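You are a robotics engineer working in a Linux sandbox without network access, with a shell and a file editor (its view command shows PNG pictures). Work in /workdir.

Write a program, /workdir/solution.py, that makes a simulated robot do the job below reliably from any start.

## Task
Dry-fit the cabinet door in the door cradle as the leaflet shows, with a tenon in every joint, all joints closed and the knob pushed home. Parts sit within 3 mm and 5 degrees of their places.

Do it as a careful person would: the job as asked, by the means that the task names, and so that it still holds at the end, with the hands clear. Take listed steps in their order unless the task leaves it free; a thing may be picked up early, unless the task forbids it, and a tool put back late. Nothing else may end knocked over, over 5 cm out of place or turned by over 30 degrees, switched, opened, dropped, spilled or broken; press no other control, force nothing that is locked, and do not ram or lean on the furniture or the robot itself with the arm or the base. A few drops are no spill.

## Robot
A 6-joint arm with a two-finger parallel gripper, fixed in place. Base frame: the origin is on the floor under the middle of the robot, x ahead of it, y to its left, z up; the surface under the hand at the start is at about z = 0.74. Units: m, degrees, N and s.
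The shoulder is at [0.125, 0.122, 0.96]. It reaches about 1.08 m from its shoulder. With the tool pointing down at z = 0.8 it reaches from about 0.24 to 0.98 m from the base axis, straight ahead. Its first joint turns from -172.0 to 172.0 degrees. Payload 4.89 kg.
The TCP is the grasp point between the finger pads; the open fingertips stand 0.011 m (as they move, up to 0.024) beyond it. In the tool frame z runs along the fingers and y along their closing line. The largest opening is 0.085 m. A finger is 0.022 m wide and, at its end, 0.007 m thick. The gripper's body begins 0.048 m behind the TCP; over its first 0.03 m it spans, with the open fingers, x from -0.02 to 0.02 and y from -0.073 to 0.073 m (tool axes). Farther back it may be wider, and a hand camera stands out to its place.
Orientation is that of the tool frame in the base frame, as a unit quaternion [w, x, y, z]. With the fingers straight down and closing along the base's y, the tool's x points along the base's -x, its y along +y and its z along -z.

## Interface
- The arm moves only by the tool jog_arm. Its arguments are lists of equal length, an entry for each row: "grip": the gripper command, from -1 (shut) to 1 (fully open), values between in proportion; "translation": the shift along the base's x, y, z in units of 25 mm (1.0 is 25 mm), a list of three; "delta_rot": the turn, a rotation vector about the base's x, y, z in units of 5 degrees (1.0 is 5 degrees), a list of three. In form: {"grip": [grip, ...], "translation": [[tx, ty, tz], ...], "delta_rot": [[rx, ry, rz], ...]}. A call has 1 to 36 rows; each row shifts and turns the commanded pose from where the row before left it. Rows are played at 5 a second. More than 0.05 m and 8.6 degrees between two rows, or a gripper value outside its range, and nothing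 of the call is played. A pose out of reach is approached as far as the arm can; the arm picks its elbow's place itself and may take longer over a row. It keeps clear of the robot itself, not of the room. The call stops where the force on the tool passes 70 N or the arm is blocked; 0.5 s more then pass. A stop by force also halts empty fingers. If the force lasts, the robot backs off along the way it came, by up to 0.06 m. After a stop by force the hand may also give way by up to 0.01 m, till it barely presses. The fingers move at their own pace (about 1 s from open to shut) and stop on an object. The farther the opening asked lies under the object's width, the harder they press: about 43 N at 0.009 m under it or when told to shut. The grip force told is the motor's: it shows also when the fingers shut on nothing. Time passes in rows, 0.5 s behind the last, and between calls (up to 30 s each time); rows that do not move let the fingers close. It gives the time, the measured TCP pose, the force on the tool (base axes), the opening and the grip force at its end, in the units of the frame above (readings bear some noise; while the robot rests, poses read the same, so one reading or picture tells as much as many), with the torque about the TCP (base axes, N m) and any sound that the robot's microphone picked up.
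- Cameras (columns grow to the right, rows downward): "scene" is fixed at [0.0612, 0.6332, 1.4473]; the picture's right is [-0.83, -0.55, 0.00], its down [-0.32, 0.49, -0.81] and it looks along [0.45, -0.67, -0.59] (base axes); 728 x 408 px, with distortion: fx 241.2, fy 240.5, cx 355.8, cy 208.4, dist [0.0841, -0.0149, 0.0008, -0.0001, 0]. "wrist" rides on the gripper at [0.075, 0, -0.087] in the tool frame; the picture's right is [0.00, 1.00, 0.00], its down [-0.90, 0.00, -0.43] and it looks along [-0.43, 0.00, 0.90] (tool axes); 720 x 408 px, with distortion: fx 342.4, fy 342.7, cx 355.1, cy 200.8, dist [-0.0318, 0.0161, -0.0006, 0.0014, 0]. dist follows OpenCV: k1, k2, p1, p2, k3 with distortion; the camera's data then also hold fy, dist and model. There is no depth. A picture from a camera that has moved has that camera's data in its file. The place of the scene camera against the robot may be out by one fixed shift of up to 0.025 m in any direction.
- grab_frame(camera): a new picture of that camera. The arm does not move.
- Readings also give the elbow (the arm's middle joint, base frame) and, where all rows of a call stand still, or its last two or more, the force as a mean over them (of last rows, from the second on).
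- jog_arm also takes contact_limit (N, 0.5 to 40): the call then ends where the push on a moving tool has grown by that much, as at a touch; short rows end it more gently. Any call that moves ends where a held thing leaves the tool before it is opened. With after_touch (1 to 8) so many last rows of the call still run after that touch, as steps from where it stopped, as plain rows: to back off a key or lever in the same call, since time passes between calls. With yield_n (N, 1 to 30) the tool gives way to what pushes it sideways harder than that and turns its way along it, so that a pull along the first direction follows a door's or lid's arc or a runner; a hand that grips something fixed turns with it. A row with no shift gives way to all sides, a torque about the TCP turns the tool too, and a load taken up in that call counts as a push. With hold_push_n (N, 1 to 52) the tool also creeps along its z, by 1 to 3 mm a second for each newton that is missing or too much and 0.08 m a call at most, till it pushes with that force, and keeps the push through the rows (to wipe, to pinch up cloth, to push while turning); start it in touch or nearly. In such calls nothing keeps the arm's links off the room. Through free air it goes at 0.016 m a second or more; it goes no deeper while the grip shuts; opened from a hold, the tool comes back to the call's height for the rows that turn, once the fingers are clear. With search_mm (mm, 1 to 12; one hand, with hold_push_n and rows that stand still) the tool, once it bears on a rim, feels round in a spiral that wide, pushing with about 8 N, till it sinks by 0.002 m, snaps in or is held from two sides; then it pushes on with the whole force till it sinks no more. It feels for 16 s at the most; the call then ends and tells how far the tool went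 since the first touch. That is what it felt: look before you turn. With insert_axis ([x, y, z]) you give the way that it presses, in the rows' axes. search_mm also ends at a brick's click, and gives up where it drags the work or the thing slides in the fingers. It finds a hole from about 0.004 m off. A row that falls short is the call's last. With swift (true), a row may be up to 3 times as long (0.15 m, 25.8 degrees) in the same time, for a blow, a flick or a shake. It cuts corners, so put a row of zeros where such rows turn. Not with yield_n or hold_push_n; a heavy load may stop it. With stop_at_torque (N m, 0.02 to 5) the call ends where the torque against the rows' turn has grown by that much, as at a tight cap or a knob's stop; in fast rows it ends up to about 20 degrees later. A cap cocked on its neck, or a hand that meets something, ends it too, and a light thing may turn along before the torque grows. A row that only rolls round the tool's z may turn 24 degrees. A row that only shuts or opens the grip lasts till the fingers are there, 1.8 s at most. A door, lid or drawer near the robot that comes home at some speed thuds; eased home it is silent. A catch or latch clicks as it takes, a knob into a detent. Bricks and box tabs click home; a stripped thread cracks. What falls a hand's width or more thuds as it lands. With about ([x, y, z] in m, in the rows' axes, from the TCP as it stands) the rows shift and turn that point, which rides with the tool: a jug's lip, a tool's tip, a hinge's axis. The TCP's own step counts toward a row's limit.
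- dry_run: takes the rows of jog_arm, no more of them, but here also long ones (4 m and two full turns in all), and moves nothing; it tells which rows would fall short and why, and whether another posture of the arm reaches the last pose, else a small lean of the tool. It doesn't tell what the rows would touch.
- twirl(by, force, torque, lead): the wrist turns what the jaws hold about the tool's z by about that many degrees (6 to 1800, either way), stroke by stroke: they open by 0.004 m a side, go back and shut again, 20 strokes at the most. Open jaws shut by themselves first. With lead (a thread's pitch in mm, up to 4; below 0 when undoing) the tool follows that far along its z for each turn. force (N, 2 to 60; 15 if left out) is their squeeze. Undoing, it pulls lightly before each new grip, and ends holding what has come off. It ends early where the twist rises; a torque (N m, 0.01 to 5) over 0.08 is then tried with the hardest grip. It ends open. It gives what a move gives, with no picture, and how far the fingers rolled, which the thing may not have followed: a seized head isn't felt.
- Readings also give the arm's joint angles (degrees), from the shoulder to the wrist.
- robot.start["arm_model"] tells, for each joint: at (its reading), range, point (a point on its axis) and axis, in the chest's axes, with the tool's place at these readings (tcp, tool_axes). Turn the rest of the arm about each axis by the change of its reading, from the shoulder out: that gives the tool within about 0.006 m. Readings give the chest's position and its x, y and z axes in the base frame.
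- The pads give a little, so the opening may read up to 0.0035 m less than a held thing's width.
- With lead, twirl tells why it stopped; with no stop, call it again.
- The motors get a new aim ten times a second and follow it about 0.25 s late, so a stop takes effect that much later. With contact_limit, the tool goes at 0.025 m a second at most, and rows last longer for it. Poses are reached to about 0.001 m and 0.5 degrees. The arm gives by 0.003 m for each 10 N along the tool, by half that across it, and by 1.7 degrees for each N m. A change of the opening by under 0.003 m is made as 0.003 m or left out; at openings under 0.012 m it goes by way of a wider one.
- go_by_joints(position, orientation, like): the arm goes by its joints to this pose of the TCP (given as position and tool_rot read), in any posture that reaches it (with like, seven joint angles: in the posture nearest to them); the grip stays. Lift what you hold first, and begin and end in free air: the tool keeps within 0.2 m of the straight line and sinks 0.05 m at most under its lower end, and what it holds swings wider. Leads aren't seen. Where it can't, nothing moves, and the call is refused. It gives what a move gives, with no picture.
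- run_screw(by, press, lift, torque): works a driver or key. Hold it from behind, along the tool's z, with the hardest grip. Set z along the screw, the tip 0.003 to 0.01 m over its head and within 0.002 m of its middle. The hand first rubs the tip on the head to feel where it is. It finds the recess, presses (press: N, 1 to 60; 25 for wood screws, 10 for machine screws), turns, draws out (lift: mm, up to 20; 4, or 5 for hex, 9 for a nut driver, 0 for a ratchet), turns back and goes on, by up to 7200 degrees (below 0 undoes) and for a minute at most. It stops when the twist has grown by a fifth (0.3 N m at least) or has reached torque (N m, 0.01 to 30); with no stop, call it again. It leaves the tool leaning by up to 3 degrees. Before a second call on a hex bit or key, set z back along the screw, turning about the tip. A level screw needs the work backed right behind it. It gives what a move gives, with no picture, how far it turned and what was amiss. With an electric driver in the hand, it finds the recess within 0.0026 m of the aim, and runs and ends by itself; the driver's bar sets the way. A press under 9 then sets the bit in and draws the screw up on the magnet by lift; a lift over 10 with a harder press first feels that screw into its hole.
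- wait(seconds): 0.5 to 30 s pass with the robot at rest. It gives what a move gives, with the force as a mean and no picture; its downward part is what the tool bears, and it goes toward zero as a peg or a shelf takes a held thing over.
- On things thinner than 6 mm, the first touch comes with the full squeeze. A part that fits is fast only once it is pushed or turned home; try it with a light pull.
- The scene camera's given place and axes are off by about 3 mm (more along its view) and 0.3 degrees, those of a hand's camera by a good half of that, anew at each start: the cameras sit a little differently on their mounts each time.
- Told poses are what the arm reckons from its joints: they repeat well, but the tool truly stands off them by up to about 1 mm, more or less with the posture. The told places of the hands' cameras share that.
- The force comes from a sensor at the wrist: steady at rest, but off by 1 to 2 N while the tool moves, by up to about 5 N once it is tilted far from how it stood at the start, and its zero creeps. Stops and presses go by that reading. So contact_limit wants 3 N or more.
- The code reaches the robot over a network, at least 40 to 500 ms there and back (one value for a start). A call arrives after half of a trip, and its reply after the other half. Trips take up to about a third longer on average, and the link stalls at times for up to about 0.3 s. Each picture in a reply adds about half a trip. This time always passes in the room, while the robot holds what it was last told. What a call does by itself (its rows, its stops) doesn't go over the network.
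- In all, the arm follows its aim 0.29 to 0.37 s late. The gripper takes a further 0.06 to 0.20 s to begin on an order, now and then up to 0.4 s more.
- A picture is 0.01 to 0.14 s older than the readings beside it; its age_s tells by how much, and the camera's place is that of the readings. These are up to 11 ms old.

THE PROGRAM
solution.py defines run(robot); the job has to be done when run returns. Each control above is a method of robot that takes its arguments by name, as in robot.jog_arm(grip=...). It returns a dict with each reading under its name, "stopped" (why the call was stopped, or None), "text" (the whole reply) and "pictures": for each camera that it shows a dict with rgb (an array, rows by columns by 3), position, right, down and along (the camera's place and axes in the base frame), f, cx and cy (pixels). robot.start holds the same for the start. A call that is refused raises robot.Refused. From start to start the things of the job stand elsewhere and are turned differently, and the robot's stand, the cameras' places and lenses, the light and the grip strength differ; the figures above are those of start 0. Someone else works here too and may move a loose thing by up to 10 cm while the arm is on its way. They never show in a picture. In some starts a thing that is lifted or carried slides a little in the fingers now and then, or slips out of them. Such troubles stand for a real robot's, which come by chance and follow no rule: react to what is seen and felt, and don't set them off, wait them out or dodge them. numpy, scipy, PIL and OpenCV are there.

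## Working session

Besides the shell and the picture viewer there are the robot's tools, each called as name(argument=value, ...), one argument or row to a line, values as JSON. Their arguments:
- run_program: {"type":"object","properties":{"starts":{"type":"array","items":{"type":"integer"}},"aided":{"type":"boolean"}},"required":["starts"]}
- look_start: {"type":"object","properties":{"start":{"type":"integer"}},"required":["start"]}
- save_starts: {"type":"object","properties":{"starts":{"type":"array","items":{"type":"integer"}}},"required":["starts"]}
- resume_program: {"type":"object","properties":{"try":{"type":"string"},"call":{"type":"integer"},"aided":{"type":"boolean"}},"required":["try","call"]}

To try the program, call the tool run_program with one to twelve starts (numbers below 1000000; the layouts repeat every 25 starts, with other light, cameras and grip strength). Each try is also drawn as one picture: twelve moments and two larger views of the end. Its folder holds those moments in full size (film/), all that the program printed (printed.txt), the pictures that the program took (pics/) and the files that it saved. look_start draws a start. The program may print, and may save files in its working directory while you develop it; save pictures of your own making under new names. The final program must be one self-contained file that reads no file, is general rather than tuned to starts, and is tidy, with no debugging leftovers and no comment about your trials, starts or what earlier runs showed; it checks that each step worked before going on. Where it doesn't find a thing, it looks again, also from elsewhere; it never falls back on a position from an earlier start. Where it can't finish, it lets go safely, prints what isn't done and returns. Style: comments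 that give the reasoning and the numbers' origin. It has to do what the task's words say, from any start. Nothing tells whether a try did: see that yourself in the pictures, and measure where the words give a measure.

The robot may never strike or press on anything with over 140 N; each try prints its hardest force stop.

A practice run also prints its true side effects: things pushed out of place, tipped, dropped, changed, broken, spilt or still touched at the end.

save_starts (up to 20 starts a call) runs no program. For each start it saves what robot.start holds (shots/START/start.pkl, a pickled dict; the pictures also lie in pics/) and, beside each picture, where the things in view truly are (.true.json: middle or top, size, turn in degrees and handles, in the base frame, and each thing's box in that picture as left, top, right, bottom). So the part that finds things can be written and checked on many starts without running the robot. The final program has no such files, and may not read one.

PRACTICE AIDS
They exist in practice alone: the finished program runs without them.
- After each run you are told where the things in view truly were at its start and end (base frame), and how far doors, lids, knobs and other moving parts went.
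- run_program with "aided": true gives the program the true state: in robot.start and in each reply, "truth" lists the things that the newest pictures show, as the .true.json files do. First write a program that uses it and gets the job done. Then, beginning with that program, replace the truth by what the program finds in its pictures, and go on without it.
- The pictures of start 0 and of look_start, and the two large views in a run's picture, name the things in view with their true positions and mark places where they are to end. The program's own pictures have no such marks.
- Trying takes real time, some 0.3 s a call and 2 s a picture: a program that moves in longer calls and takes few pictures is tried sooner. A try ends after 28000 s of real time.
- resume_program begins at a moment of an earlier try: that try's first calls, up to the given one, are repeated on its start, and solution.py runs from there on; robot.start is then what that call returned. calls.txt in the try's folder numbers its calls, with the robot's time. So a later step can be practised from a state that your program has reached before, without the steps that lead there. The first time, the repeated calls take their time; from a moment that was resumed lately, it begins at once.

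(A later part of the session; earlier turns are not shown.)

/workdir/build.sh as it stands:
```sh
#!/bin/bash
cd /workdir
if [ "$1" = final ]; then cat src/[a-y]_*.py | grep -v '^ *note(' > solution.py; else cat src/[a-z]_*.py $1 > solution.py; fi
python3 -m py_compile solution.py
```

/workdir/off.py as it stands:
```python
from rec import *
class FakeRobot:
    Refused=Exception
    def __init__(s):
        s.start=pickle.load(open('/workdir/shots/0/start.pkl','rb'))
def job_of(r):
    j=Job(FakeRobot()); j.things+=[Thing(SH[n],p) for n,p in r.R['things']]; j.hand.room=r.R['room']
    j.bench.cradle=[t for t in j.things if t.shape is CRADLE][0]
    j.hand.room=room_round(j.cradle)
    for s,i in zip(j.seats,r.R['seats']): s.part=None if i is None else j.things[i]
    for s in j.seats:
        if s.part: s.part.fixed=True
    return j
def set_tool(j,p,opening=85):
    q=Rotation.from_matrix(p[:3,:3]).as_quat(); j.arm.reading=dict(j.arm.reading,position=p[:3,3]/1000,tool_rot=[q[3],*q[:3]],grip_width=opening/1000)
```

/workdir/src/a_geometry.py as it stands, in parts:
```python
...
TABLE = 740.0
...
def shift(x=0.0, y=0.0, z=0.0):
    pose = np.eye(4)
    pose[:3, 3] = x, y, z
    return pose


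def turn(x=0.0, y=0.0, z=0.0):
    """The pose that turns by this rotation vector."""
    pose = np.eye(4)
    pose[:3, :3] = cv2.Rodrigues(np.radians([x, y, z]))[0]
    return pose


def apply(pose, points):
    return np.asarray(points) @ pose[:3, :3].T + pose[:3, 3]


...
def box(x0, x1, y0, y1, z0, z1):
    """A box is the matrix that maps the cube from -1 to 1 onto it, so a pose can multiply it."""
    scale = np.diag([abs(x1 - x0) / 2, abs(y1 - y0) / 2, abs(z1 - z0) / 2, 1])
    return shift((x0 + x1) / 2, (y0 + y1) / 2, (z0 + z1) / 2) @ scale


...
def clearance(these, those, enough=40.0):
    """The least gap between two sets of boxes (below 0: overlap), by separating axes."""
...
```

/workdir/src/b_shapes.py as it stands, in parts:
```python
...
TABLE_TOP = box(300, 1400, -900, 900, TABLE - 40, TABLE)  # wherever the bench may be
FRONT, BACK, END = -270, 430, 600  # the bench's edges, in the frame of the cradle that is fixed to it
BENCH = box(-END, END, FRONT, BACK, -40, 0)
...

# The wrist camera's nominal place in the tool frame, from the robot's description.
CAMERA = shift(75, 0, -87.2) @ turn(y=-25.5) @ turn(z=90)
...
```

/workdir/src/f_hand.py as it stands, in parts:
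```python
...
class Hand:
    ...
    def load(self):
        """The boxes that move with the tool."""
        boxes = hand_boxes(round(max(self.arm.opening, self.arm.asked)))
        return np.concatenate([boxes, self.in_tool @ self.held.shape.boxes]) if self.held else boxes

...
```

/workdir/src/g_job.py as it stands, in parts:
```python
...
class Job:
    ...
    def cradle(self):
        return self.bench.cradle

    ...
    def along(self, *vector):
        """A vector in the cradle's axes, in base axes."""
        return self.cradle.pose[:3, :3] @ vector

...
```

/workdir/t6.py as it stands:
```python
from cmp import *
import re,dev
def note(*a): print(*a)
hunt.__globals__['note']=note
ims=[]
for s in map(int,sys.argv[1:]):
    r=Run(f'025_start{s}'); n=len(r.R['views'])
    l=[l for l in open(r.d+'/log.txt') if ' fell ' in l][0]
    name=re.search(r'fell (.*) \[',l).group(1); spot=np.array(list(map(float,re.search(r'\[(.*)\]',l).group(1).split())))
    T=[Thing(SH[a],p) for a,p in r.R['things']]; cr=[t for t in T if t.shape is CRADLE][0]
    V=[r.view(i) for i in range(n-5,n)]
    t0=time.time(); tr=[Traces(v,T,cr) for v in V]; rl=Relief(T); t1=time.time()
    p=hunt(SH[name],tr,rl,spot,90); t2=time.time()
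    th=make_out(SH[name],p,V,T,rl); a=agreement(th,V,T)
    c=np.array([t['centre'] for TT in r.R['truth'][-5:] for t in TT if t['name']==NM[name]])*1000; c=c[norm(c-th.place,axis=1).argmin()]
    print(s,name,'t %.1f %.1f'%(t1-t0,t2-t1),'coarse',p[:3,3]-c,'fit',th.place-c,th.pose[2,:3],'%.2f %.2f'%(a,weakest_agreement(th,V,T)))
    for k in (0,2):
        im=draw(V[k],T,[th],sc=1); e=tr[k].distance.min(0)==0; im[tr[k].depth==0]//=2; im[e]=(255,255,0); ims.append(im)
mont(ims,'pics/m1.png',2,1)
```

```bash
cd /workdir; sed -n 361,700p src/g_job.py; cat src/z_debug.py
```

```text
        for goals in self.resting_places(part):
            goals = [goal for goal in goals if clearance(goal @ part.shape.boxes, others) > 20]
            cost, grasp, goal = hand.plan(part, goals, 40 * Z, for_fitting=False) if goals else (0, None, None)
            if grasp:
                note("park", part.shape.name, cost, goal[:3, 3], goal[2, :3])
                hand.take(part, grasp)
                hand.put_down(goal)
                return True
        return False

    def way_out(self, part, tool):
        """Level steps by which a lying part can be dragged into the open, or None.  A panel that
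        lies on the bench goes to its front edge, where it is to overhang."""
        hand, others = self.hand, boxes_of(self.things, [part])
        # What the part rests on does not stop it.
        under = [clearance(shift(z=-3) @ grown(part.boxes, -1), solid[None]) < 0 for solid in others]
        walls, obstacles = others[~np.array(under)], hand.obstacles([part])
        to_edge = part.shape is PANEL and part.place[2] < TABLE + 5
        column = np.concatenate([shift(z=z) @ part.boxes for z in (0, TABLE + part.shape.half.min() - part.place[2])])
        start, least = apply(inv(self.cradle.pose), part.place), min(clearance(column, walls) - 1, 5)
        queue, done = [(0, [(0, 0)])], set()
        while queue:
            cost, path = heapq.heappop(queue)
            x, y = path[-1]
            if (x, y) in done or abs(start[0] + x) > END - 85:
                continue
            done.add((x, y))
            move = shift(*self.along(x, y, 0))
            gap = min(clearance(move @ column, walls) - least, hand.gap([move @ tool], hand_boxes(0), obstacles) - 2)
            if gap < 0:
                continue
            # With its middle 18 mm inside the edge the panel is safe from falling.
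            inside = start[1] + y - FRONT - 18
            if clearance(move @ column, others, 60) > 45 and (inside < 5 if to_edge else inside > 40):
                path.append((x, y - inside * to_edge))
                return [self.along(*step, 0) for step in np.diff(path, axis=0)]
            for dx, dy in itertools.product((-10, 0, 10), repeat=2):
                if inside + dy > -5:
                    heapq.heappush(queue, (cost + np.hypot(dx, dy) * (1 + max(0, 20 - gap) / 5), path + [(x + dx, y + dy)]))
        return None

    def drag_out(self, part):
        """Drag a fallen part to where it can be taken; tell whether there was a way."""
        sky = part.place + 500 * Z
        top = sky - Z * first_hit(sky, -Z[None], part.boxes)
        for lean, yaw in itertools.product((0, 20, 35), sorted(range(-150, 181, 30), key=abs)):
            # Leaning, the fingers bear on the rim of their ends, 11 mm off their axis.
            tool = shift(*top) @ turn(z=yaw) @ turn(y=lean) @ DOWN @ shift(11 * (lean > 0), 0, -fingertip(0))
            if path := self.way_out(part, tool):
                note("drag", part.shape.name, lean, yaw, len(path), sum(path))
                self.hand.drag(tool, path)
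                part.pose = shift(*sum(path)) @ part.pose
                self.bench.recover(part)
                return True
        return False

    def free(self, part):
        """Do one thing that makes a part easier to take, or gets it out of the way."""
        if self.restage(part) or (part.strayed and self.drag_out(part)):
            return
        neighbours = [(clearance(other.boxes, part.boxes, 200), other) for other in self.loose(*ATTITUDES) if other is not part]
        if not any(self.restage(other) for gap, other in sorted(neighbours, key=lambda entry: entry[0]) if gap < 150):
            raise Failed(f"the {part.shape.name} cannot be reached")

    def fetch(self, seat):
        """Take a part for this seat: one that has strayed, or else the easiest.  Where a part first
        had to be set down elsewhere, do only that; tell whether one is in the hand."""
        hand, home = self.hand, self.cradle.pose @ seat.pose
        goals = [home @ symmetry for symmetry in seat.shape.symmetries]
        if seat.shape is BORED_STILE:
            self.bench.face_bore(*self.loose(BORED_STILE))
        plans = []
        for part in self.loose(seat.shape):
            cost, grasp, goal = hand.plan(part, goals, -(seat.depth + 20) * self.along(*seat.way), for_fitting=True)
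            plans.append((not part.strayed, cost + norm(part.place[:2]) / 500, part, grasp, goal))
        _, cost, part, grasp, goal = min(plans, key=lambda plan: plan[:2])
        for other in self.loose(PANEL, *ATTITUDES):
            if other is not part and clearance(grown(home @ seat.shape.boxes, 6), other.boxes) < 0:
                self.free(other)
                return False
        note("plan", seat.name, cost, grasp and np.r_[np.degrees(np.arcsin(grasp.tool[2, 0])), grasp.back[2, 3], grasp.width, grasp.tool[0, 3]])
        if grasp is None:
            self.free(part)
            return False
        self.symmetry = inv(home) @ goal
        self.arm.grip(WIDEST)
        self.sight(seat, self.entry(seat) @ self.symmetry @ grasp.tool)
        hand.take(part, grasp)
        return True

    def sight(self, seat, tool):
        """Measure a seat's guides with the arm nearly as it will stand to put the part in, so
        that the arm's own errors are the same both times."""
        hand = self.hand
        if seat.shape is KNOB:
            views = []
            for offset in ((0, -45, 20), (35, -25, 0), (-35, -25, 0), (0, -15, -12)):
                if Posture(shift(*self.along(*offset)) @ tool).possible:
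                    hand.travel(shift(*self.along(*offset)) @ tool)
                    views.append(hand.look())
        else:
            mouth = apply(self.cradle.pose, [point for _, point in seat.guides])
            views = hand.look_at(mouth if norm(mouth[0] - mouth[-1]) > 80 else [mouth.mean(0)], tool, 135)
        for guide in dict.fromkeys(guide.part if guide else self.cradle for guide, _ in seat.guides):
            spread = freedom(guide.pose, (0.6, 0.6, 0.4), (0.15, 0.15, 0.3 if guide.shape.half[0] > 100 else 0.8))
            if fit(guide, views, self.things, spread) < SEEN - 0.1:
                raise Failed(f"the {guide.shape.name} that is to take the {seat.name} does not show")

    def dip_into_cradle(self, seat):
        """The slot is only 1 mm wider than the stile, too little to aim both ends at.  So one long
        edge is dipped in first and laid against the slot's wall, which squares the stile."""
        hand, edge = self.hand, shift(0, 10, -22.5)

        def tool(x, y, z, roll):
            rolled = shift(x, y, z) @ edge @ turn(x=-roll) @ inv(edge)
            return self.entry(seat) @ rolled @ self.symmetry @ inv(hand.in_tool)

        for x in (0, 0.8, -0.8, 0, 1.6, -1.6):
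            hand.travel(tool(0, -1.5, 30, 10))
            hand.check_hold()
            if not hand.lower(tool(x, -1.5, 4, 10)):
                continue
            hand.settle(tool(x, -1.5, 2.5, 10), self.leading_end(seat), 0.4)
            # Bearing on one end, the stile would turn in the fingers from about 4 N on.
            if not hand.feel_down((3.3, 1.4), 1.5):
                self.arm.follow([tool(x, *step) for step in ((0, -2.2, 10), (1.1, -2.2, 10), (1.1, -2.7, 6),
                                                             (1.1, -3.5, 3), (1.1, -5, 0), (0, -6, 0))],
                                contact_limit=14)
                return
            self.arm.move_by(12 * Z)
        raise Missed(f"the {seat.name} does not go into the cradle")

    def feel_into_joint(self, seat):
        """Feel the part into its guides; where it bears on a rim, lift it and aim a little aside.
        The chamfers of tenons and panels take up 1.6 mm."""
        hand = self.hand
        for x, y in ((0, 0), (0, 1), (0, -1), (1, 0), (-1, 0), (0, 0), (0, 2), (0, -2), (2, 0), (-2, 0)):
            # From lower down, the hole's rim would show right behind the part's own edge.
            hand.travel(shift(z=40) @ self.tool_at_entry(seat))
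            hand.check_hold()
            aim = shift(*self.along(x, y, 2.5)) @ self.tool_at_entry(seat)
            if not hand.lower(shift(z=1.5) @ aim):
                continue
            hand.settle(aim, self.leading_end(seat), 0.25)
            if not hand.feel_down((3.5, 1.5, 1.5, 1.5), 2.8 if seat.shape is BORED_STILE else 4.5):
                return
            self.arm.move_by(12 * Z)
        raise Missed(f"the {seat.name} does not go in")

    def press_home(self, seat):
        """Go down till the part stops.  If that is short of home, either it has slid down in the
        fingers, or it sticks and is eased to one side."""
        arm = self.arm

        def short():
            return arm.tool[2, 3] - self.tool_at_entry(seat)[2, 3] + seat.depth

        for x, y in ((0, 0.5), (0, -1), (0.6, 0.5), (-1.2, 0), (0.6, 1), (0, -2), (0, 1)):
            arm.move_by(-(short() + 8) * Z, pace=3.5, contact_limit=8)
            note("down", short(), arm.force, arm.reading["stopped"] is not None)
            if short() > 2.5:
                self.hand.check_hold()
            if short() < 2.5:
                return
            arm.move_by(1.5 * Z)
            arm.move_by(self.along(x, y, 0))
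        lack = short()
        arm.move_by((seat.depth - lack + 12) * Z, pace=6)
        raise Missed(f"the {seat.name} sticks {lack:.0f} mm short of home")

    def slide_knob_in(self, seat):
        """The loose door rocks back under less than 1 N, which the wrist cannot feel; so the
        camera tells whether the peg goes in or pushes the door away.  Where it pushes, the peg
        feels round in a spiral, and the door's own weight slips the bore onto it."""
        hand, arm, stile = self.hand, self.arm, self.seats[-2].part

        def measure():
            fit(stile, [hand.look()], self.things, freedom(upright, (0.5, 2, 0.3), (0.5, 0.1, 0.2)))
            rocked = max(0, (inv(upright) @ stile.pose)[1, 3])
            note("peg", radius, (arm.tool[:3, 3] - entry[:3, 3]) @ self.cradle.pose[:3, :3], "rocked", rocked, arm.force, arm.reading["stopped"] is not None)
            return (arm.tool[:3, 3] - entry[:3, 3]) @ self.along(*Y) - rocked, rocked

        for radius in (1.2, 1.7, 1.2, 2.2, 2.2):
            hand.travel(shift(*self.along(0, -12, 0)) @ self.tool_at_entry(seat))
            hand.check_hold()
            fit(stile, [hand.look()], self.things, freedom(stile.pose, (0.5, 1, 0.05), (0.1, 0.05, 0.2)))
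            entry, upright = self.tool_at_entry(seat), stile.pose
            hand.settle(shift(*self.along(0, -2, 0)) @ entry, self.leading_end(seat), 0.25)
            for step in (5.5, 3, 3, 2.5):
                arm.move_by(self.along(0, step, 0), pace=1.5, contact_limit=5)
                depth, rocked = measure()
                if rocked > 1.5 and not arm.reading["stopped"]:
                    # Its turns are 0.5 mm apart, half the peg's play.  A peg that is in needs less.
                    r = np.sqrt(np.linspace(0, 1, int(20 * radius ** 2))) * (radius if depth < 2 else 0.8)
                    path = np.r_[r * np.exp(2j * np.pi * r / 0.5), 0]
                    arm.play([np.r_[self.along(d.real, 0, d.imag), 0, 0, 0] for d in np.diff(path)], contact_limit=10)
                    depth, rocked = measure()
                if rocked > 3 or depth < 2 or arm.reading["stopped"]:
                    break
            stile.pose = upright
            if depth > 7:  # deep enough to carry the knob's weight
                arm.move_by(self.along(0, -rocked, 0), pace=1)
                return
            arm.move_by(self.along(0, -depth - rocked - 5, 0), pace=1.5)
        raise Missed("the knob does not go in")

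    def pinch_knob(self, seat):
        """Push the knob home with one finger on its head and the other behind the stile."""
        hand, arm, stile = self.hand, self.arm, self.seats[-2].part
        width = 20 + 40 - seat.depth
        middle = stile.pose @ shift(0, 10 - width / 2, BORE_HEIGHT - 12 + fingertip(width))
        arm.grip(width + 26)
        tool = min((middle @ way @ DOWN for way in BOTH_WAYS), key=lambda tool: abs(Posture(tool).roll))
        hand.travel(shift(z=45) @ tool)
        hand.settle(shift(z=35) @ tool, [(0, 0, 12)], 0.4)
        if arm.move_by(tool[:3, 3] - arm.tool[:3, 3], pace=4, contact_limit=5):
            arm.grip(width + 10)
            arm.grip(width + 4)
            arm.grip(0)
        note("pinch", arm.opening, arm.force)
        closed = arm.opening
        arm.grip(width + 26)
        arm.move_by(45 * Z, pace=8)
        return closed < width + 1

    def check(self, seat, part):
        """Measure a part that should be in its seat."""
        part.pose = home = self.home(seat)
        views = self.hand.look_at_part(part, self.arm.tool, 135)
        slant = 0.2 if seat.shape.half[0] > 100 else 0.6
        seen = fit(part, views, self.things, freedom(home, (1, 1, 1), (0.5, slant, slant)))
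        note("check", seen, (inv(home) @ part.pose)[:3, 3], rotation_between(UPRIGHT, inv(home) @ part.pose))
        if seen < SEEN - 0.1:
            raise Lost(part)

    def advance(self, seat):
        """Take the next step towards filling a seat."""
        hand = self.hand
        if hand.held:  # it did not go in; a new look at the seat and a new hold may do better
            hand.put_down(hand.source)
        elif seat.shape is KNOB and (knob := self.occupant(seat, short=9)):
            self.knob_home = self.pinch_knob(seat)
            self.check(seat, knob)
        elif self.fetch(seat):
            if seat.shape is KNOB:
                self.slide_knob_in(seat)
                hand.let_go()
            else:
                (self.dip_into_cradle if seat.shape is PLAIN_STILE else self.feel_into_joint)(seat)
                self.press_home(seat)
                self.check(seat, hand.let_go())

    def fill(self, seat):
        for _ in range(14):
            try:
                self.advance(seat)
            except Slipped:
                part = self.hand.drop_load()
                note("fell", part.shape.name, part.place)
                self.arm.move_by(40 * Z)
                self.bench.recover(part)
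            except Lost as lost:
                note("lost", lost.part.shape.name, lost.part.place)
                self.bench.recover(lost.part)
            except Missed as missed:
                note("failed", missed)
                continue
            seat.part = self.occupant(seat) if seat.shape is not KNOB or self.knob_home else None
            if seat.part:
                seat.part.fixed = True
                return
        raise Failed(f"the {seat.name} could not be put in")

    def withdraw(self):
        """Set down what is still held, and take the hand up and away from the door."""
        hand = self.hand
        with contextlib.suppress(Failed):
            if hand.held:
                hand.put_down(hand.source)
        with contextlib.suppress(Failed):
            if self.arm.holding:
                self.arm.move_by(-350 * Z, contact_limit=4)
                hand.let_go()
            hand.travel(shift(520, -100, TABLE + 350) @ DOWN)

    def run(self):
        try:
            self.bench.find_everything()
            for seat in self.seats:
                self.fill(seat)
            # The bored stile is at its height only while all the joints under it are closed.
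            top = self.seats[-2]
            top.part.fixed = False
            self.check(top, top.part)
            top.part = self.occupant(top)
            if not top.part:
                raise Failed("the door has opened")
            print("The door is fitted together and the knob is home.")
        except (Failed, self.arm.robot.Refused) as failure:
            print(f"Stopped: {failure}.  Not in place:", ", ".join(seat.name for seat in self.seats if not seat.part))
            note("failed", _tb.format_exc()[-700:])
        self.withdraw()


def run(robot):
    Job(robot).run()


# ---- development only
import pickle as _pk, traceback as _tb, time as _time
_LOG=[]; _REC=[]; _VIEWS=[]; _JOB=[]
def _f(a):
    if isinstance(a,(float,np.floating)): return '%.2f'%a
    if isinstance(a,np.ndarray): return '['+' '.join('%.2f'%v for v in a.ravel())+']'
    return str(a)
def note(*a): _LOG.append('%d %s'%(_N[0],' '.join(map(_f,a))))
_N=[0]
_look=Arm.look
def _lk(self):
    v=_look(self); v.id=len(_VIEWS); v.call=_N[0]; _VIEWS.append(v); return v
Arm.look=_lk
_fit=fit
def fit(thing,views,things,spread,*a,**k):
    before=thing.pose; r=_fit(thing,views,things,spread,*a,**k)
    _REC.append(dict(name=thing.shape.name,before=before,after=thing.pose,views=[v.id for v in views],things=[(t.shape.name,t.pose) for t in things if t is not thing and t is not views[-1].held],held=thing is views[-1].held,spread=spread,score=r,call=_N[0],mount=views[0].lens.mount,by=_tb.extract_stack()[-2].name))
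    return r
class _Count:
    def __init__(s,r): s._r=r; s.start=r.start; s.Refused=r.Refused; s.truth=[]
    def __getattr__(s,n):
        def f(**k):
            r=getattr(s._r,n)(**k); _N[0]+=1
            if n=='grab_frame': s.truth.append(r.get('truth'))
            if r.get('stopped') and 'as much as was asked' not in r['stopped']: note('STOP',r['stopped'][:200])
            for l in r['text'].split('\n'):
                if 'heard' in l or 'out of reach' in l: note('TEXT',l[:160])
            return r
        return f
_init=Job.__init__
def _ini(self,robot): _init(self,robot); _JOB.append(self)
Job.__init__=_ini
_SNAPS=[]
def _snap(j): return dict(call=_N[0],strayed=[t.strayed for t in j.things],things=[(t.shape.name,t.pose) for t in j.things],seats=[j.things.index(s.part) if s.part else None for s in j.seats],mount=j.arm.lens.mount,room=j.hand.room)
_adv=Job.advance
def _fl(self,seat): _SNAPS.append(_snap(self)); return _adv(self,seat)
Job.advance=_fl
def restore(robot,run,call):
    import glob
    R=_pk.load(open(glob.glob('/workdir/runs/*'+run)[0]+'/rec.pkl','rb')); S=[s for s in R.get('snaps',[]) if s['call']==call]; S=S[0] if S else R
    _N[0]=call
    robot.start=dict(robot.wait(seconds=0.5),pictures=robot.grab_frame(camera='wrist')['pictures'])
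    SH={s.name:s for s in (PLAIN_STILE,BORED_STILE,END_RAIL,TWIN_RAIL,TENON,PANEL,KNOB,CRADLE,BLOCK,STAND,LEAFLET)}
    robot.truth.clear()
    j=Job(robot); j.things+=[Thing(SH[n],p) for n,p in S['things']]; j.hand.room=S['room']; j.arm.lens.mount=S['mount']
    for t,f in zip(j.things,S.get('strayed',[])): t.strayed=f
    j.bench.cradle=[t for t in j.things if t.shape is CRADLE][0]
    j.hand.room=room_round(j.cradle)
    for s,i in zip(j.seats,S['seats']): s.part=None if i is None else j.things[i]
    for s in j.seats:
        if s.part: s.part.fixed=True
    return j
_HUNTS=[]; _bh=Bench.hunt
def _hu(self,shape,views,decoys,spot,scatter):
    p=_bh(self,shape,views,decoys,spot,scatter)
    _HUNTS.append(dict(name=shape.name,views=[v.id for v in views],decoys=[d.pose for d in decoys],spot=spot.copy(),scatter=scatter,things=[(t.shape.name,t.pose) for t in self.things],result=p,call=_N[0])); return p
Bench.hunt=_hu
# injected drops: INJECT(job,seat) gives the share of the first carry at which the fingers open, or None
_ARMED=[None]; _tr=Hand.travel
def _travel(self,goal):
    if not(self.held and _ARMED[0] is not None): return _tr(self,goal)
    share,_ARMED[0]=_ARMED[0],None; legs=[]; arm=self.arm
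    arm.follow=lambda leg: legs.append(leg) or True
    _tr(self,goal); del arm.follow
    path=sum(legs,[]); k=max(1,int(share*len(path))); arm.follow(path[:k])
    arm.holding=None; arm.asked=arm.opening+14; arm.follow((path[k:]+[path[-1]]*3)[:3]); arm.grip(0); note('TEXT injected',share)
    raise Slipped('injected')
Hand.travel=_travel
_fl0=Job.fill
def _fl1(self,seat):
    _ARMED[0]=globals().get('INJECT',lambda j,s:None)(self,seat); return _fl0(self,seat)
Job.fill=_fl1
_run=run
def run(robot):
    t=_time.process_time(); c=_Count(robot)
    try: (globals().get('experiment') or _run)(c)
    except Exception as e: _LOG.append('EXC '+' < '.join('%s:%d'%(f.name,f.lineno) for f in _tb.extract_tb(e.__traceback__)[::-1][:6])+' '+repr(e)); print(_LOG[-1][-300:])
    j=_JOB[-1]
    _pk.dump(dict(hunts=_HUNTS,snaps=_SNAPS,rec=_REC,views=[dict(tool=v.tool,fingers=v.fingers,call=v.call,held=v.held_boxes) for v in _VIEWS],truth=c.truth,things=[(t.shape.name,t.pose) for t in j.things],seats=[j.things.index(s.part) if s.part else None for s in j.seats],mount=j.arm.lens.mount,room=j.hand.room),open('rec.pkl','wb'))
    open('log.txt','w').write('\n'.join(_LOG)+'\n')
    print('cpu',round(_time.process_time()-t),'seats',sum(s.part is not None for s in j.seats))
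```

```bash
cd /workdir; ./build.sh && echo ok; cat logs.py; nproc; ls runs | tail -12
```

```text
ok
import sys,glob,re
# compact per-seat summary of logs: python3 logs.py RUNPREFIX [starts]
def nums(l): return [float(x) for x in re.findall(r'-?\d+\.\d+',l)]
for d in sorted(glob.glob(f'/workdir/runs/{sys.argv[1]}_start*'),key=lambda d:int(d.split('start')[1])):
    st=d.split('start')[1]
    if sys.argv[2:] and st not in sys.argv[2:]: continue
    out=[];cur=None
    for l in open(d+'/log.txt'):
        w=l.split()
        if len(w)<2: continue
        if w[0]=='EXC': out.append('EXC '+l[4:].strip()[:90]+'..'+l.strip()[-90:]); continue
        if not w[0].isdigit(): continue
        k=w[1]; v=nums(l)
        if k=='plan': out.append('|'+''.join(x[0] for x in re.match(r'\d+ plan ([a-z ]+?) (inf|\d)',l).group(1).split())+('!' if 'inf' in w else ''))
        elif k=='hold': out.append('h' if max(map(abs,v[2:5]))<1.2 else 'H(%.0f,%.0f,%.0f)'%(v[2],v[4],v[6]))
        elif k=='down': out.append('d%.0f'%float(w[2]))
        elif k=='peg': out.append('p')
        elif k=='grip' and abs(v[0]-v[1])>2.5: out.append('G(%.0f/%.0f)'%(v[0],v[1]))
        elif k=='STOP': out.append('SLIP@'+w[0] if 'left the tool' in l else 'STOP@'+w[0])
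        elif k=='found': out.append('<found %.0f,%.0f,%.0f up %.1f %.1f %.1f s%.2f @%s>'%(*v,w[0]))
        elif k=='park': out.append('<park c%.0f up %.0f %.0f %.0f>'%(v[0],*v[4:7]))
        elif k in('lost','fell'): out.append('<%s@%s>'%(k,w[0]))
        elif k=='stock':
            if w[2]!='[]': out.append(l.strip())
        elif k=='pinch': out.append('pinch%.1f'%v[0])
        elif k in('drag','failed'): out.append('<'+' '.join(w[1:])[:70]+'@'+w[0]+'>')
    print(st,' '.join(out).replace('h h','hh').replace('h d','hd').replace(' |','|').replace('p p','pp').replace('p p','pp'))
2
025_start27
025_start30
025_start31
025_start32
025_start34
025_start35
025_start36
026_start55
026_start57
026_start60
027_start26
028_start26
```

run_program(
  starts=[25,27,29,31,34,35,36,32],
  aided=true,
)

```text
start 25: the program ran to its end; ended at 67 s after 50 calls; force stops 0; side effects: none; picture: runs/029_start25/film.png
truly, at the start (base frame, m): plain door stile middle [0.817, -0.089, 0.762], turned 100.0 degrees; bored door stile middle [0.524, -0.125, 0.762], turned 96.0 degrees; door end rail middle [0.55, 0.08, 0.795], turned 67.0 degrees; beech tenon middle [0.706, -0.358, 0.772], turned -71.0 degrees; beech tenon middle [0.779, -0.401, 0.772], turned -71.0 degrees; twin-grooved rail middle [0.551, 0.352, 0.795], turned -156.0 degrees; beech tenon middle [0.727, -0.419, 0.772], turned -71.0 degrees; beech tenon middle [0.81, -0.323, 0.772], turned -71.0 degrees; door end rail middle [0.893, 0.206, 0.795], turned -136.0 degrees; beech tenon middle [0.758, -0.341, 0.772], turned -71.0 degrees; beech tenon middle [0.831, -0.384, 0.772], turned -71.0 degrees; walnut door panel middle [0.71, 0.2, 0.81], turned -90.0 degrees; walnut door panel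 middle [0.77, 0.2, 0.81], turned -90.0 degrees; walnut door knob middle [0.607, -0.161, 0.76], turned 156.0 degrees; rail stand middle [0.65, 0.2, 0.752], turned -90.0 degrees
truly, at the end (base frame, m): plain door stile middle [0.817, -0.089, 0.762], turned 100.0 degrees; bored door stile middle [0.524, -0.125, 0.762], turned 96.0 degrees; door end rail middle [0.55, 0.08, 0.795], turned 67.0 degrees; beech tenon middle [0.706, -0.358, 0.772], turned -71.0 degrees; beech tenon middle [0.779, -0.401, 0.772], turned -71.0 degrees; twin-grooved rail middle [0.551, 0.352, 0.795], turned -156.0 degrees; beech tenon middle [0.727, -0.419, 0.772], turned -71.0 degrees; beech tenon middle [0.81, -0.323, 0.772], turned -71.0 degrees; door end rail middle [0.893, 0.206, 0.795], turned -136.0 degrees; beech tenon middle [0.758, -0.341, 0.772], turned -71.0 degrees; beech tenon middle [0.831, -0.384, 0.772], turned -71.0 degrees; walnut door panel middle [0.71, 0.2, 0.81], turned -90.0 degrees; walnut door panel middle [0.77, 0.2, 0.81], turned -90.0 degrees; walnut door knob middle [0.607, -0.161, 0.76], turned 156.0 degrees; rail stand middle [0.65, 0.2, 0.752], turned -90.0 degrees; cabinet door leaflet middle [1.001, -0.072, 0.873], turned -94.0 degrees
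Stopped: there is no room to look.  Not in place: plain stile, first lower tenon, middle lower tenon, last lower tenon, first rail, middle rail, last rail, first panel, last panel, first upper tenon, middle upper tenon, last upper tenon, bored stile, knob
cpu 4 seats 0

start 27: the program ran to its end; ended at 75 s after 50 calls; force stops 0; side effects: none; picture: runs/029_start27/film.png
truly, at the start (base frame, m): plain door stile middle [0.749, -0.058, 0.762], turned -90.0 degrees; bored door stile middle [0.651, 0.016, 0.762], turned 83.0 degrees; door end rail middle [0.74, 0.379, 0.795], turned 167.0 degrees; beech tenon middle [0.817, -0.295, 0.772], turned -112.0 degrees; beech tenon middle [0.845, -0.375, 0.772], turned -112.0 degrees; twin-grooved rail middle [0.754, 0.152, 0.795], turned 167.0 degrees; beech tenon middle [0.794, -0.355, 0.772], turned -112.0 degrees; beech tenon middle [0.92, -0.336, 0.772], turned -112.0 degrees; door end rail middle [0.617, 0.214, 0.795], turned -20.0 degrees; beech tenon middle [0.868, -0.315, 0.772], turned -112.0 degrees; beech tenon middle [0.896, -0.395, 0.772], turned -112.0 degrees; walnut door panel middle [0.86, 0.25, 0.81], turned -90.0 degrees; walnut door panel middle [0.92, 0.25, 0.81], turned -90.0 degrees; walnut door knob middle [0.652, -0.285, 0.76], turned 52.0 degrees; rail stand middle [0.8, 0.25, 0.752], turned -90.0 degrees
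truly, at the end (base frame, m): plain door stile middle [0.749, -0.058, 0.762], turned -90.0 degrees; bored door stile middle [0.651, 0.016, 0.762], turned 83.0 degrees; door end rail middle [0.74, 0.379, 0.795], turned 167.0 degrees; beech tenon middle [0.817, -0.295, 0.772], turned -112.0 degrees; beech tenon middle [0.845, -0.375, 0.772], turned -112.0 degrees; twin-grooved rail middle [0.754, 0.152, 0.795], turned 167.0 degrees; beech tenon middle [0.794, -0.355, 0.772], turned -112.0 degrees; beech tenon middle [0.92, -0.336, 0.772], turned -112.0 degrees; door end rail middle [0.617, 0.214, 0.795], turned -20.0 degrees; beech tenon middle [0.868, -0.315, 0.772], turned -112.0 degrees; beech tenon middle [0.896, -0.395, 0.772], turned -112.0 degrees; walnut door panel middle [0.86, 0.25, 0.81], turned -90.0 degrees; walnut door panel middle [0.92, 0.25, 0.81], turned -90.0 degrees; walnut door knob middle [0.652, -0.285, 0.76], turned 52.0 degrees; rail stand middle [0.8, 0.25, 0.752], turned -90.0 degrees; cabinet door leaflet middle [1.131, -0.034, 0.873], turned -87.0 degrees
Stopped: there is no room to look.  Not in place: plain stile, first lower tenon, middle lower tenon, last lower tenon, first rail, middle rail, last rail, first panel, last panel, first upper tenon, middle upper tenon, last upper tenon, bored stile, knob
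cpu 4 seats 0

start 29: the program ran to its end; ended at 76 s after 50 calls; force stops 0; side effects: none; picture: runs/029_start29/film.png
truly, at the start (base frame, m): plain door stile middle [0.633, -0.087, 0.762], turned 73.0 degrees; bored door stile middle [0.89, -0.211, 0.762], turned -84.0 degrees; door end rail middle [0.631, 0.132, 0.795], turned -78.0 degrees; beech tenon middle [0.657, -0.341, 0.772], turned -85.0 degrees; beech tenon middle [0.718, -0.4, 0.772], turned -85.0 degrees; twin-grooved rail middle [0.92, -0.018, 0.795], turned 19.0 degrees; beech tenon middle [0.663, -0.405, 0.772], turned -85.0 degrees; beech tenon middle [0.767, -0.331, 0.772], turned -85.0 degrees; door end rail middle [0.536, 0.14, 0.795], turned -3.0 degrees; beech tenon middle [0.712, -0.336, 0.772], turned -85.0 degrees; beech tenon middle [0.773, -0.395, 0.772], turned -85.0 degrees; walnut door panel middle [0.82, 0.263, 0.81], turned -69.0 degrees; walnut door panel middle [0.876, 0.284, 0.81], turned -69.0 degrees; walnut door knob middle [0.877, -0.472, 0.76], turned 149.0 degrees; tenon block middle [0.685, -0.371, 0.752], turned -85.0 degrees
truly, at the end (base frame, m): plain door stile middle [0.633, -0.087, 0.762], turned 73.0 degrees; bored door stile middle [0.89, -0.211, 0.762], turned -84.0 degrees; door end rail middle [0.631, 0.132, 0.795], turned -78.0 degrees; beech tenon middle [0.657, -0.341, 0.772], turned -85.0 degrees; beech tenon middle [0.718, -0.4, 0.772], turned -85.0 degrees; twin-grooved rail middle [0.92, -0.018, 0.795], turned 19.0 degrees; beech tenon middle [0.663, -0.405, 0.772], turned -85.0 degrees; beech tenon middle [0.767, -0.331, 0.772], turned -85.0 degrees; door end rail middle [0.536, 0.14, 0.795], turned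 -3.0 degrees; beech tenon middle [0.712, -0.336, 0.772], turned -85.0 degrees; beech tenon middle [0.773, -0.395, 0.772], turned -85.0 degrees; walnut door panel middle [0.82, 0.263, 0.81], turned -69.0 degrees; walnut door panel middle [0.876, 0.284, 0.81], turned -69.0 degrees; walnut door knob middle [0.877, -0.472, 0.76], turned 149.0 degrees; rail stand middle [0.764, 0.242, 0.752], turned -69.0 degrees; cabinet door leaflet middle [1.065, -0.118, 0.873], turned -89.0 degrees
Stopped: there is no room to look.  Not in place: plain stile, first lower tenon, middle lower tenon, last lower tenon, first rail, middle rail, last rail, first panel, last panel, first upper tenon, middle upper tenon, last upper tenon, bored stile, knob
cpu 4 seats 0

start 31: the program ran to its end; ended at 68 s after 49 calls; force stops 0; side effects: none; picture: runs/029_start31/film.png
truly, at the start (base frame, m): plain door stile middle [0.654, 0.028, 0.762], turned -94.0 degrees; bored door stile middle [0.534, -0.025, 0.762], turned -88.0 degrees; door end rail middle [0.53, 0.316, 0.795], turned 177.0 degrees; beech tenon middle [0.796, -0.283, 0.772], turned -95.0 degrees; beech tenon middle [0.845, -0.352, 0.772], turned -95.0 degrees; twin-grooved rail middle [0.861, 0.133, 0.795], turned -148.0 degrees; beech tenon middle [0.79, -0.347, 0.772], turned -95.0 degrees; beech tenon middle [0.906, -0.294, 0.772], turned -95.0 degrees; door end rail middle [0.907, 0.283, 0.795], turned 54.0 degrees; beech tenon middle [0.851, -0.289, 0.772], turned -95.0 degrees; beech tenon middle [0.9, -0.358, 0.772], turned -95.0 degrees; walnut door panel middle [0.76, 0.3, 0.81], turned -90.0 degrees; walnut door panel middle [0.82, 0.3, 0.81], turned -90.0 degrees; walnut door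 knob middle [0.636, -0.343, 0.76], turned 137.0 degrees
truly, at the end (base frame, m): plain door stile middle [0.654, 0.028, 0.762], turned -94.0 degrees; bored door stile middle [0.534, -0.025, 0.762], turned -88.0 degrees; door end rail middle [0.53, 0.316, 0.795], turned 177.0 degrees; beech tenon middle [0.796, -0.283, 0.772], turned -95.0 degrees; beech tenon middle [0.845, -0.352, 0.772], turned -95.0 degrees; twin-grooved rail middle [0.861, 0.133, 0.795], turned -148.0 degrees; beech tenon middle [0.79, -0.347, 0.772], turned -95.0 degrees; beech tenon middle [0.906, -0.294, 0.772], turned -95.0 degrees; door end rail middle [0.907, 0.283, 0.795], turned 54.0 degrees; beech tenon middle [0.851, -0.289, 0.772], turned -95.0 degrees; beech tenon middle [0.9, -0.358, 0.772], turned -95.0 degrees; walnut door panel middle [0.76, 0.3, 0.81], turned -90.0 degrees; walnut door panel middle [0.82, 0.3, 0.81], turned -90.0 degrees; walnut door knob middle [0.636, -0.343, 0.76], turned 137.0 degrees; rail stand middle [0.7, 0.3, 0.752], turned -90.0 degrees; cabinet door leaflet middle [1.07, -0.024, 0.873], turned -88.0 degrees
Stopped: there is no room to look.  Not in place: plain stile, first lower tenon, middle lower tenon, last lower tenon, first rail, middle rail, last rail, first panel, last panel, first upper tenon, middle upper tenon, last upper tenon, bored stile, knob
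cpu 4 seats 0

start 34: the program ran to its end; ended at 71 s after 49 calls; force stops 0; side effects: none; picture: runs/029_start34/film.png
truly, at the start (base frame, m): plain door stile middle [0.559, -0.025, 0.762], turned 76.0 degrees; bored door stile middle [0.469, 0.053, 0.762], turned -88.0 degrees; door end rail middle [0.604, 0.178, 0.795], turned 135.0 degrees; beech tenon middle [0.711, -0.325, 0.772], turned -75.0 degrees; beech tenon middle [0.781, -0.373, 0.772], turned -75.0 degrees; twin-grooved rail middle [0.849, 0.241, 0.795], turned 13.0 degrees; beech tenon middle [0.728, -0.387, 0.772], turned -75.0 degrees; beech tenon middle [0.817, -0.297, 0.772], turned -75.0 degrees; door end rail middle [0.559, 0.399, 0.795], turned 108.0 degrees; beech tenon middle [0.764, -0.311, 0.772], turned -75.0 degrees; beech tenon middle [0.834, -0.359, 0.772], turned -75.0 degrees; walnut door panel middle [0.71, 0.3, 0.81], turned -90.0 degrees; walnut door panel middle [0.77, 0.3, 0.81], turned -90.0 degrees; walnut door knob middle [0.821, -0.086, 0.76], turned -123.0 degrees; tenon block middle [0.743, -0.35, 0.752], turned -75.0 degrees
truly, at the end (base frame, m): plain door stile middle [0.559, -0.025, 0.762], turned 76.0 degrees; bored door stile middle [0.469, 0.053, 0.762], turned -88.0 degrees; door end rail middle [0.604, 0.178, 0.795], turned 135.0 degrees; beech tenon middle [0.711, -0.325, 0.772], turned -75.0 degrees; beech tenon middle [0.781, -0.373, 0.772], turned -75.0 degrees; twin-grooved rail middle [0.849, 0.241, 0.795], turned 13.0 degrees; beech tenon middle [0.728, -0.387, 0.772], turned -75.0 degrees; beech tenon middle [0.817, -0.297, 0.772], turned -75.0 degrees; door end rail middle [0.559, 0.399, 0.795], turned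 108.0 degrees; beech tenon middle [0.764, -0.311, 0.772], turned -75.0 degrees; beech tenon middle [0.834, -0.359, 0.772], turned -75.0 degrees; walnut door panel middle [0.71, 0.3, 0.81], turned -90.0 degrees; walnut door panel middle [0.77, 0.3, 0.81], turned -90.0 degrees; walnut door knob middle [0.821, -0.086, 0.76], turned -123.0 degrees; rail stand middle [0.65, 0.3, 0.752], turned -90.0 degrees; cabinet door leaflet middle [0.974, -0.033, 0.873], turned -88.0 degrees
Stopped: there is no room to look.  Not in place: plain stile, first lower tenon, middle lower tenon, last lower tenon, first rail, middle rail, last rail, first panel, last panel, first upper tenon, middle upper tenon, last upper tenon, bored stile, knob
cpu 4 seats 0

start 35: the program ran to its end; ended at 69 s after 50 calls; force stops 0; side effects: none; picture: runs/029_start35/film.png
truly, at the start (base frame, m): plain door stile middle [0.627, -0.124, 0.762], turned -92.0 degrees; bored door stile middle [0.519, -0.108, 0.762], turned 91.0 degrees; door end rail middle [0.573, -0.062, 0.795], turned -73.0 degrees; beech tenon middle [0.662, -0.387, 0.772], turned -88.0 degrees; beech tenon middle [0.72, -0.448, 0.772], turned -88.0 degrees; twin-grooved rail middle [0.978, 0.089, 0.795], turned 22.0 degrees; beech tenon middle [0.665, -0.45, 0.772], turned -88.0 degrees; beech tenon middle [0.772, -0.382, 0.772], turned -88.0 degrees; door end rail middle [0.875, 0.001, 0.795], turned 27.0 degrees; beech tenon middle [0.717, -0.384, 0.772], turned -88.0 degrees; beech tenon middle [0.774, -0.446, 0.772], turned -88.0 degrees; walnut door panel middle [0.768, 0.177, 0.81], turned -94.0 degrees; walnut door panel middle [0.828, 0.173, 0.81], turned -94.0 degrees; walnut door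 knob middle [0.688, -0.191, 0.76], turned -64.0 degrees; rail stand middle [0.708, 0.181, 0.752], turned -94.0 degrees
truly, at the end (base frame, m): plain door stile middle [0.627, -0.124, 0.762], turned -92.0 degrees; bored door stile middle [0.519, -0.108, 0.762], turned 91.0 degrees; door end rail middle [0.573, -0.062, 0.795], turned -73.0 degrees; beech tenon middle [0.662, -0.387, 0.772], turned -88.0 degrees; beech tenon middle [0.72, -0.448, 0.772], turned -88.0 degrees; twin-grooved rail middle [0.978, 0.089, 0.795], turned 22.0 degrees; beech tenon middle [0.665, -0.45, 0.772], turned -88.0 degrees; beech tenon middle [0.772, -0.382, 0.772], turned -88.0 degrees; door end rail middle [0.875, 0.001, 0.795], turned 27.0 degrees; beech tenon middle [0.717, -0.384, 0.772], turned -88.0 degrees; beech tenon middle [0.774, -0.446, 0.772], turned -88.0 degrees; walnut door panel middle [0.768, 0.177, 0.81], turned -94.0 degrees; walnut door panel middle [0.828, 0.173, 0.81], turned -94.0 degrees; walnut door knob middle [0.688, -0.191, 0.76], turned -64.0 degrees; rail stand middle [0.708, 0.181, 0.752], turned -94.0 degrees; cabinet door leaflet middle [1.041, -0.166, 0.873], turned -96.0 degrees
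Stopped: there is no room to look.  Not in place: plain stile, first lower tenon, middle lower tenon, last lower tenon, first rail, middle rail, last rail, first panel, last panel, first upper tenon, middle upper tenon, last upper tenon, bored stile, knob
cpu 4 seats 0

start 36: the program ran to its end; ended at 70 s after 49 calls; force stops 0; side effects: none; picture: runs/029_start36/film.png
truly, at the start (base frame, m): plain door stile middle [0.681, -0.075, 0.762], turned -101.0 degrees; bored door stile middle [0.604, -0.207, 0.762], turned -93.0 degrees; door end rail middle [0.84, 0.405, 0.795], turned 92.0 degrees; beech tenon middle [0.725, -0.268, 0.772], turned -90.0 degrees; beech tenon middle [0.78, -0.332, 0.772], turned -90.0 degrees; twin-grooved rail middle [0.917, 0.01, 0.795], turned 27.0 degrees; beech tenon middle [0.725, -0.332, 0.772], turned -90.0 degrees; beech tenon middle [0.835, -0.268, 0.772], turned -90.0 degrees; door end rail middle [0.959, 0.117, 0.795], turned -126.0 degrees; beech tenon middle [0.78, -0.268, 0.772], turned -90.0 degrees; beech tenon middle [0.835, -0.332, 0.772], turned -90.0 degrees; walnut door panel middle [0.854, 0.26, 0.81], turned -96.0 degrees; walnut door panel middle [0.913, 0.253, 0.81], turned -96.0 degrees; walnut door knob middle [0.718, -0.424, 0.76], turned 121.0 degrees; rail stand middle [0.794, 0.266, 0.752], turned -96.0 degrees
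truly, at the end (base frame, m): plain door stile middle [0.681, -0.075, 0.762], turned -101.0 degrees; bored door stile middle [0.604, -0.207, 0.762], turned -93.0 degrees; door end rail middle [0.84, 0.405, 0.795], turned 92.0 degrees; beech tenon middle [0.725, -0.268, 0.772], turned -90.0 degrees; beech tenon middle [0.78, -0.332, 0.772], turned -90.0 degrees; twin-grooved rail middle [0.917, 0.01, 0.795], turned 27.0 degrees; beech tenon middle [0.725, -0.332, 0.772], turned -90.0 degrees; beech tenon middle [0.835, -0.268, 0.772], turned -90.0 degrees; door end rail middle [0.959, 0.117, 0.795], turned -126.0 degrees; beech tenon middle [0.78, -0.268, 0.772], turned -90.0 degrees; beech tenon middle [0.835, -0.332, 0.772], turned -90.0 degrees; walnut door panel middle [0.854, 0.26, 0.81], turned -96.0 degrees; walnut door panel middle [0.913, 0.253, 0.81], turned -96.0 degrees; walnut door knob middle [0.718, -0.424, 0.76], turned 121.0 degrees; rail stand middle [0.794, 0.266, 0.752], turned -96.0 degrees; cabinet door leaflet middle [1.095, 0.023, 0.873], turned -90.0 degrees
Stopped: there is no room to look.  Not in place: plain stile, first lower tenon, middle lower tenon, last lower tenon, first rail, middle rail, last rail, first panel, last panel, first upper tenon, middle upper tenon, last upper tenon, bored stile, knob
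cpu 4 seats 0

start 32: the program ran to its end; ended at 62 s after 50 calls; force stops 0; side effects: none; picture: runs/029_start32/film.png
truly, at the start (base frame, m): plain door stile middle [0.539, -0.039, 0.762], turned -101.0 degrees; bored door stile middle [0.45, -0.214, 0.762], turned -97.0 degrees; door end rail middle [0.44, 0.17, 0.795], turned -128.0 degrees; beech tenon middle [0.59, -0.414, 0.772], turned -54.0 degrees; beech tenon middle [0.672, -0.433, 0.772], turned -54.0 degrees; twin-grooved rail middle [0.524, 0.364, 0.795], turned -92.0 degrees; beech tenon middle [0.628, -0.465, 0.772], turned -54.0 degrees; beech tenon middle [0.679, -0.349, 0.772], turned -54.0 degrees; door end rail middle [0.726, 0.105, 0.795], turned 137.0 degrees; beech tenon middle [0.635, -0.381, 0.772], turned -54.0 degrees; beech tenon middle [0.717, -0.401, 0.772], turned -54.0 degrees; walnut door panel middle [0.735, 0.246, 0.81], turned -94.0 degrees; walnut door panel middle [0.795, 0.242, 0.81], turned -94.0 degrees; walnut door knob middle [0.651, -0.07, 0.772], turned 33.0 degrees; tenon block middle [0.629, -0.425, 0.752], turned -54.0 degrees
truly, at the end (base frame, m): plain door stile middle [0.539, -0.039, 0.762], turned -101.0 degrees; bored door stile middle [0.45, -0.214, 0.762], turned -97.0 degrees; door end rail middle [0.44, 0.17, 0.795], turned -128.0 degrees; beech tenon middle [0.59, -0.414, 0.772], turned -54.0 degrees; beech tenon middle [0.672, -0.433, 0.772], turned -54.0 degrees; twin-grooved rail middle [0.524, 0.364, 0.795], turned -92.0 degrees; beech tenon middle [0.628, -0.465, 0.772], turned -54.0 degrees; beech tenon middle [0.679, -0.349, 0.772], turned -54.0 degrees; door end rail middle [0.726, 0.105, 0.795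], turned 137.0 degrees; beech tenon middle [0.635, -0.381, 0.772], turned -54.0 degrees; beech tenon middle [0.717, -0.401, 0.772], turned -54.0 degrees; walnut door panel middle [0.735, 0.246, 0.81], turned -94.0 degrees; walnut door panel middle [0.795, 0.242, 0.81], turned -94.0 degrees; walnut door knob middle [0.651, -0.07, 0.772], turned 33.0 degrees; cabinet door leaflet middle [0.951, -0.127, 0.873], turned -91.0 degrees; rail stand middle [0.675, 0.25, 0.752], turned -94.0 degrees
Stopped: there is no room to look.  Not in place: plain stile, first lower tenon, middle lower tenon, last lower tenon, first rail, middle rail, last rail, first panel, last panel, first upper tenon, middle upper tenon, last upper tenon, bored stile, knob
cpu 4 seats 0
```

```bash
cd /workdir; tail -12 runs/029_start25/log.txt; python3 - <<'E'
import pickle,numpy as np
R=pickle.load(open('runs/029_start25/rec.pkl','rb'))
for n,p in R['things']: print(n,p[:3,3].round(1),np.degrees(np.arctan2(p[1,0],p[0,0])).round(1))
E
grep -n "cradle" src/d_search.py src/g_job.py src/z_debug.py t8.py t6.py hv.py off.py | grep -v "def \|\"\"\"" | cut -c1-190
```

```text
    self.take_stock(offset)
    ~~~~~~~~~~~~~~~^^^^^^^^
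  File "solution.py", line 1574, in take_stock
    blocks = self.find(survey, [(BLOCK, way) for way in BOTH_WAYS])
  File "solution.py", line 1482, in find
    close = self.look_closer(thing)
  File "solution.py", line 1463, in look_closer
    views = self.hand.look_at([spot], overhead(spot, yaw), OVER_LOOSE_PARTS + 125 - spot[2], (-aside, aside))
  File "solution.py", line 1235, in look_at
    raise Failed("there is no room to look")
<run_path>.Failed: there is no room to look

leaflet [906.4 -75.6 740. ] -94.0
cradle [ 709.9 -100.1  740. ] 90.0
src/d_search.py:125:        depth = first_hit(eye, rays, np.concatenate([[cradle.pose @ BENCH], boxes_of(things)]))
src/d_search.py:127:        printed = [*grown(boxes_of(t for t in things if t.shape is LEAFLET), 8), cradle.pose @ LETTERING]
src/g_job.py:15:    return np.array([cradle.pose @ box(-2 * END, 2 * END, FRONT, BACK + 10, -TABLE, 0),
src/g_job.py:16:                     cradle.pose @ box(-2 * END, 2 * END, BACK + 10, BACK + 100, 0, 900),
src/g_job.py:33:        self.cradle = None
src/g_job.py:98:            cradle = Thing(CRADLE, pose)
src/g_job.py:103:            fit(cradle, self.views, self.things, on_level(2, 0.5))
src/g_job.py:104:            calibrate([cradle], self.views, self.things)
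src/g_job.py:105:            note("cradle", cradle.place, weakest_agreement(cradle, self.views, self.things))
src/g_job.py:106:            if weakest_agreement(cradle, self.views, self.things) > SEEN:
src/g_job.py:107:                self.cradle = cradle
src/g_job.py:108:                self.things.append(cradle)
src/g_job.py:117:            points = apply(self.cradle.pose, np.c_[x.ravel(), side * y.ravel(), 0.5 + CRADLE_FLOOR + 0 * x.ravel()])
src/g_job.py:120:                seen = view.sees(points, grown(boxes_of(self.things, [self.cradle]), 4))
src/g_job.py:127:            self.cradle.pose = self.cradle.pose @ turn(z=180)
src/g_job.py:158:        if not self.find_cradle(survey):
src/g_job.py:160:        self.hand.room = room_round(self.cradle)
src/g_job.py:172:        self.face_cradle()
src/g_job.py:229:        traces = [Traces(view, self.things + decoys, self.cradle) for view in views]
src/g_job.py:241:    (seat, point) where it first meets other parts; None stands for the cradle.
src/g_job.py:289:        return self.bench.cradle
src/g_job.py:296:        return self.cradle.pose[:3, :3] @ vector
src/g_job.py:301:        seen = [apply(inv(self.cradle.pose) @ guide.part.pose @ inv(guide.pose), point) if guide else point
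src/g_job.py:307:        return self.cradle.pose @ nudged(seat.pose, np.r_[middle - seat.depth * seat.way, 0, 0, np.degrees(slope)])
src/g_job.py:317:            off = (part.place - home[:3, 3]) @ self.cradle.pose[:3, :3]
src/g_job.py:338:        for x, y, _ in apply(self.cradle.pose @ BENCH, np.mgrid[-0.88:0.88:36j, -0.8:0.8:20j, 1:2].reshape(3, -1).T):
src/g_job.py:380:        start, least = apply(inv(self.cradle.pose), part.place), min(clearance(column, walls) - 1, 5)
src/g_job.py:428:        hand, home = self.hand, self.cradle.pose @ seat.pose
src/g_job.py:462:            mouth = apply(self.cradle.pose, [point for _, point in seat.guides])
src/g_job.py:464:        for guide in dict.fromkeys(guide.part if guide else self.cradle for guide, _ in seat.guides):
src/g_job.py:491:        raise Missed(f"the {seat.name} does not go into the cradle")
src/g_job.py:540:            note("peg", radius, (arm.tool[:3, 3] - entry[:3, 3]) @ self.cradle.pose[:3, :3], "rocked", rocked, arm.force, arm.reading["stopped"] is not None)
src/g_job.py:609:                (self.dip_into_cradle if seat.shape is PLAIN_STILE else self.feel_into_joint)(seat)
src/z_debug.py:48:    j.bench.cradle=[t for t in j.things if t.shape is CRADLE][0]
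src/z_debug.py:49:    j.hand.room=room_round(j.cradle)
t8.py:11:        j.hand.room=room_round(j.cradle)
t8.py:14:        seat=j.seats[7]; home=j.cradle.pose@seat.pose; t0=time.time()
off.py:8:    j.bench.cradle=[t for t in j.things if t.shape is CRADLE][0]
off.py:9:    j.hand.room=room_round(j.cradle)
```

```bash
cd /workdir; python3 - <<'E'
import re
def sub(f,a,b,n=1):
    s=open(f).read(); assert s.count(a)>=1,(f,a); open(f,'w').write(s.replace(a,b) if n==0 else s.replace(a,b,n))
sub('src/b_shapes.py','''# The wrist camera's nominal place''','''def bench_frame(cradle):
    """The cradle is fixed square to the bench; this is its pose with y pointing to the wall."""
    return cradle.pose @ turn(z=180 * (cradle.pose[0, 1] < 0))


# The wrist camera's nominal place''')
sub('src/b_shapes.py',"# the bench's edges, in the frame of the cradle that is fixed to it","# the bench's edges, from the cradle's middle")
sub('src/d_search.py',"[cradle.pose @ BENCH]","[bench_frame(cradle) @ BENCH]")
sub('src/g_job.py','''    return np.array([cradle.pose @ box(-2 * END, 2 * END, FRONT, BACK + 10, -TABLE, 0),
                     cradle.pose @ box(-2 * END, 2 * END, BACK + 10, BACK + 100, 0, 900),''','''    return np.array([bench_frame(cradle) @ box(-2 * END, 2 * END, FRONT, BACK + 10, -TABLE, 0),
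                     bench_frame(cradle) @ box(-2 * END, 2 * END, BACK + 10, BACK + 100, 0, 900),''')
sub('src/g_job.py',"apply(self.cradle.pose @ BENCH,","apply(bench_frame(self.cradle) @ BENCH,")
sub('src/g_job.py',"start, least = apply(inv(self.cradle.pose), part.place), min(clearance(column, walls) - 1, 5)","bench = bench_frame(self.cradle)\n        start, least = apply(inv(bench), part.place), min(clearance(column, walls) - 1, 5)")
sub('src/g_job.py',"move = shift(*self.along(x, y, 0))","move = shift(*bench[:3, :2] @ (x, y))")
sub('src/g_job.py',"return [self.along(*step, 0) for step in np.diff(path, axis=0)]","return [bench[:3, :2] @ step for step in np.diff(path, axis=0)]")
E
./build.sh
```

```text
(no output)
```

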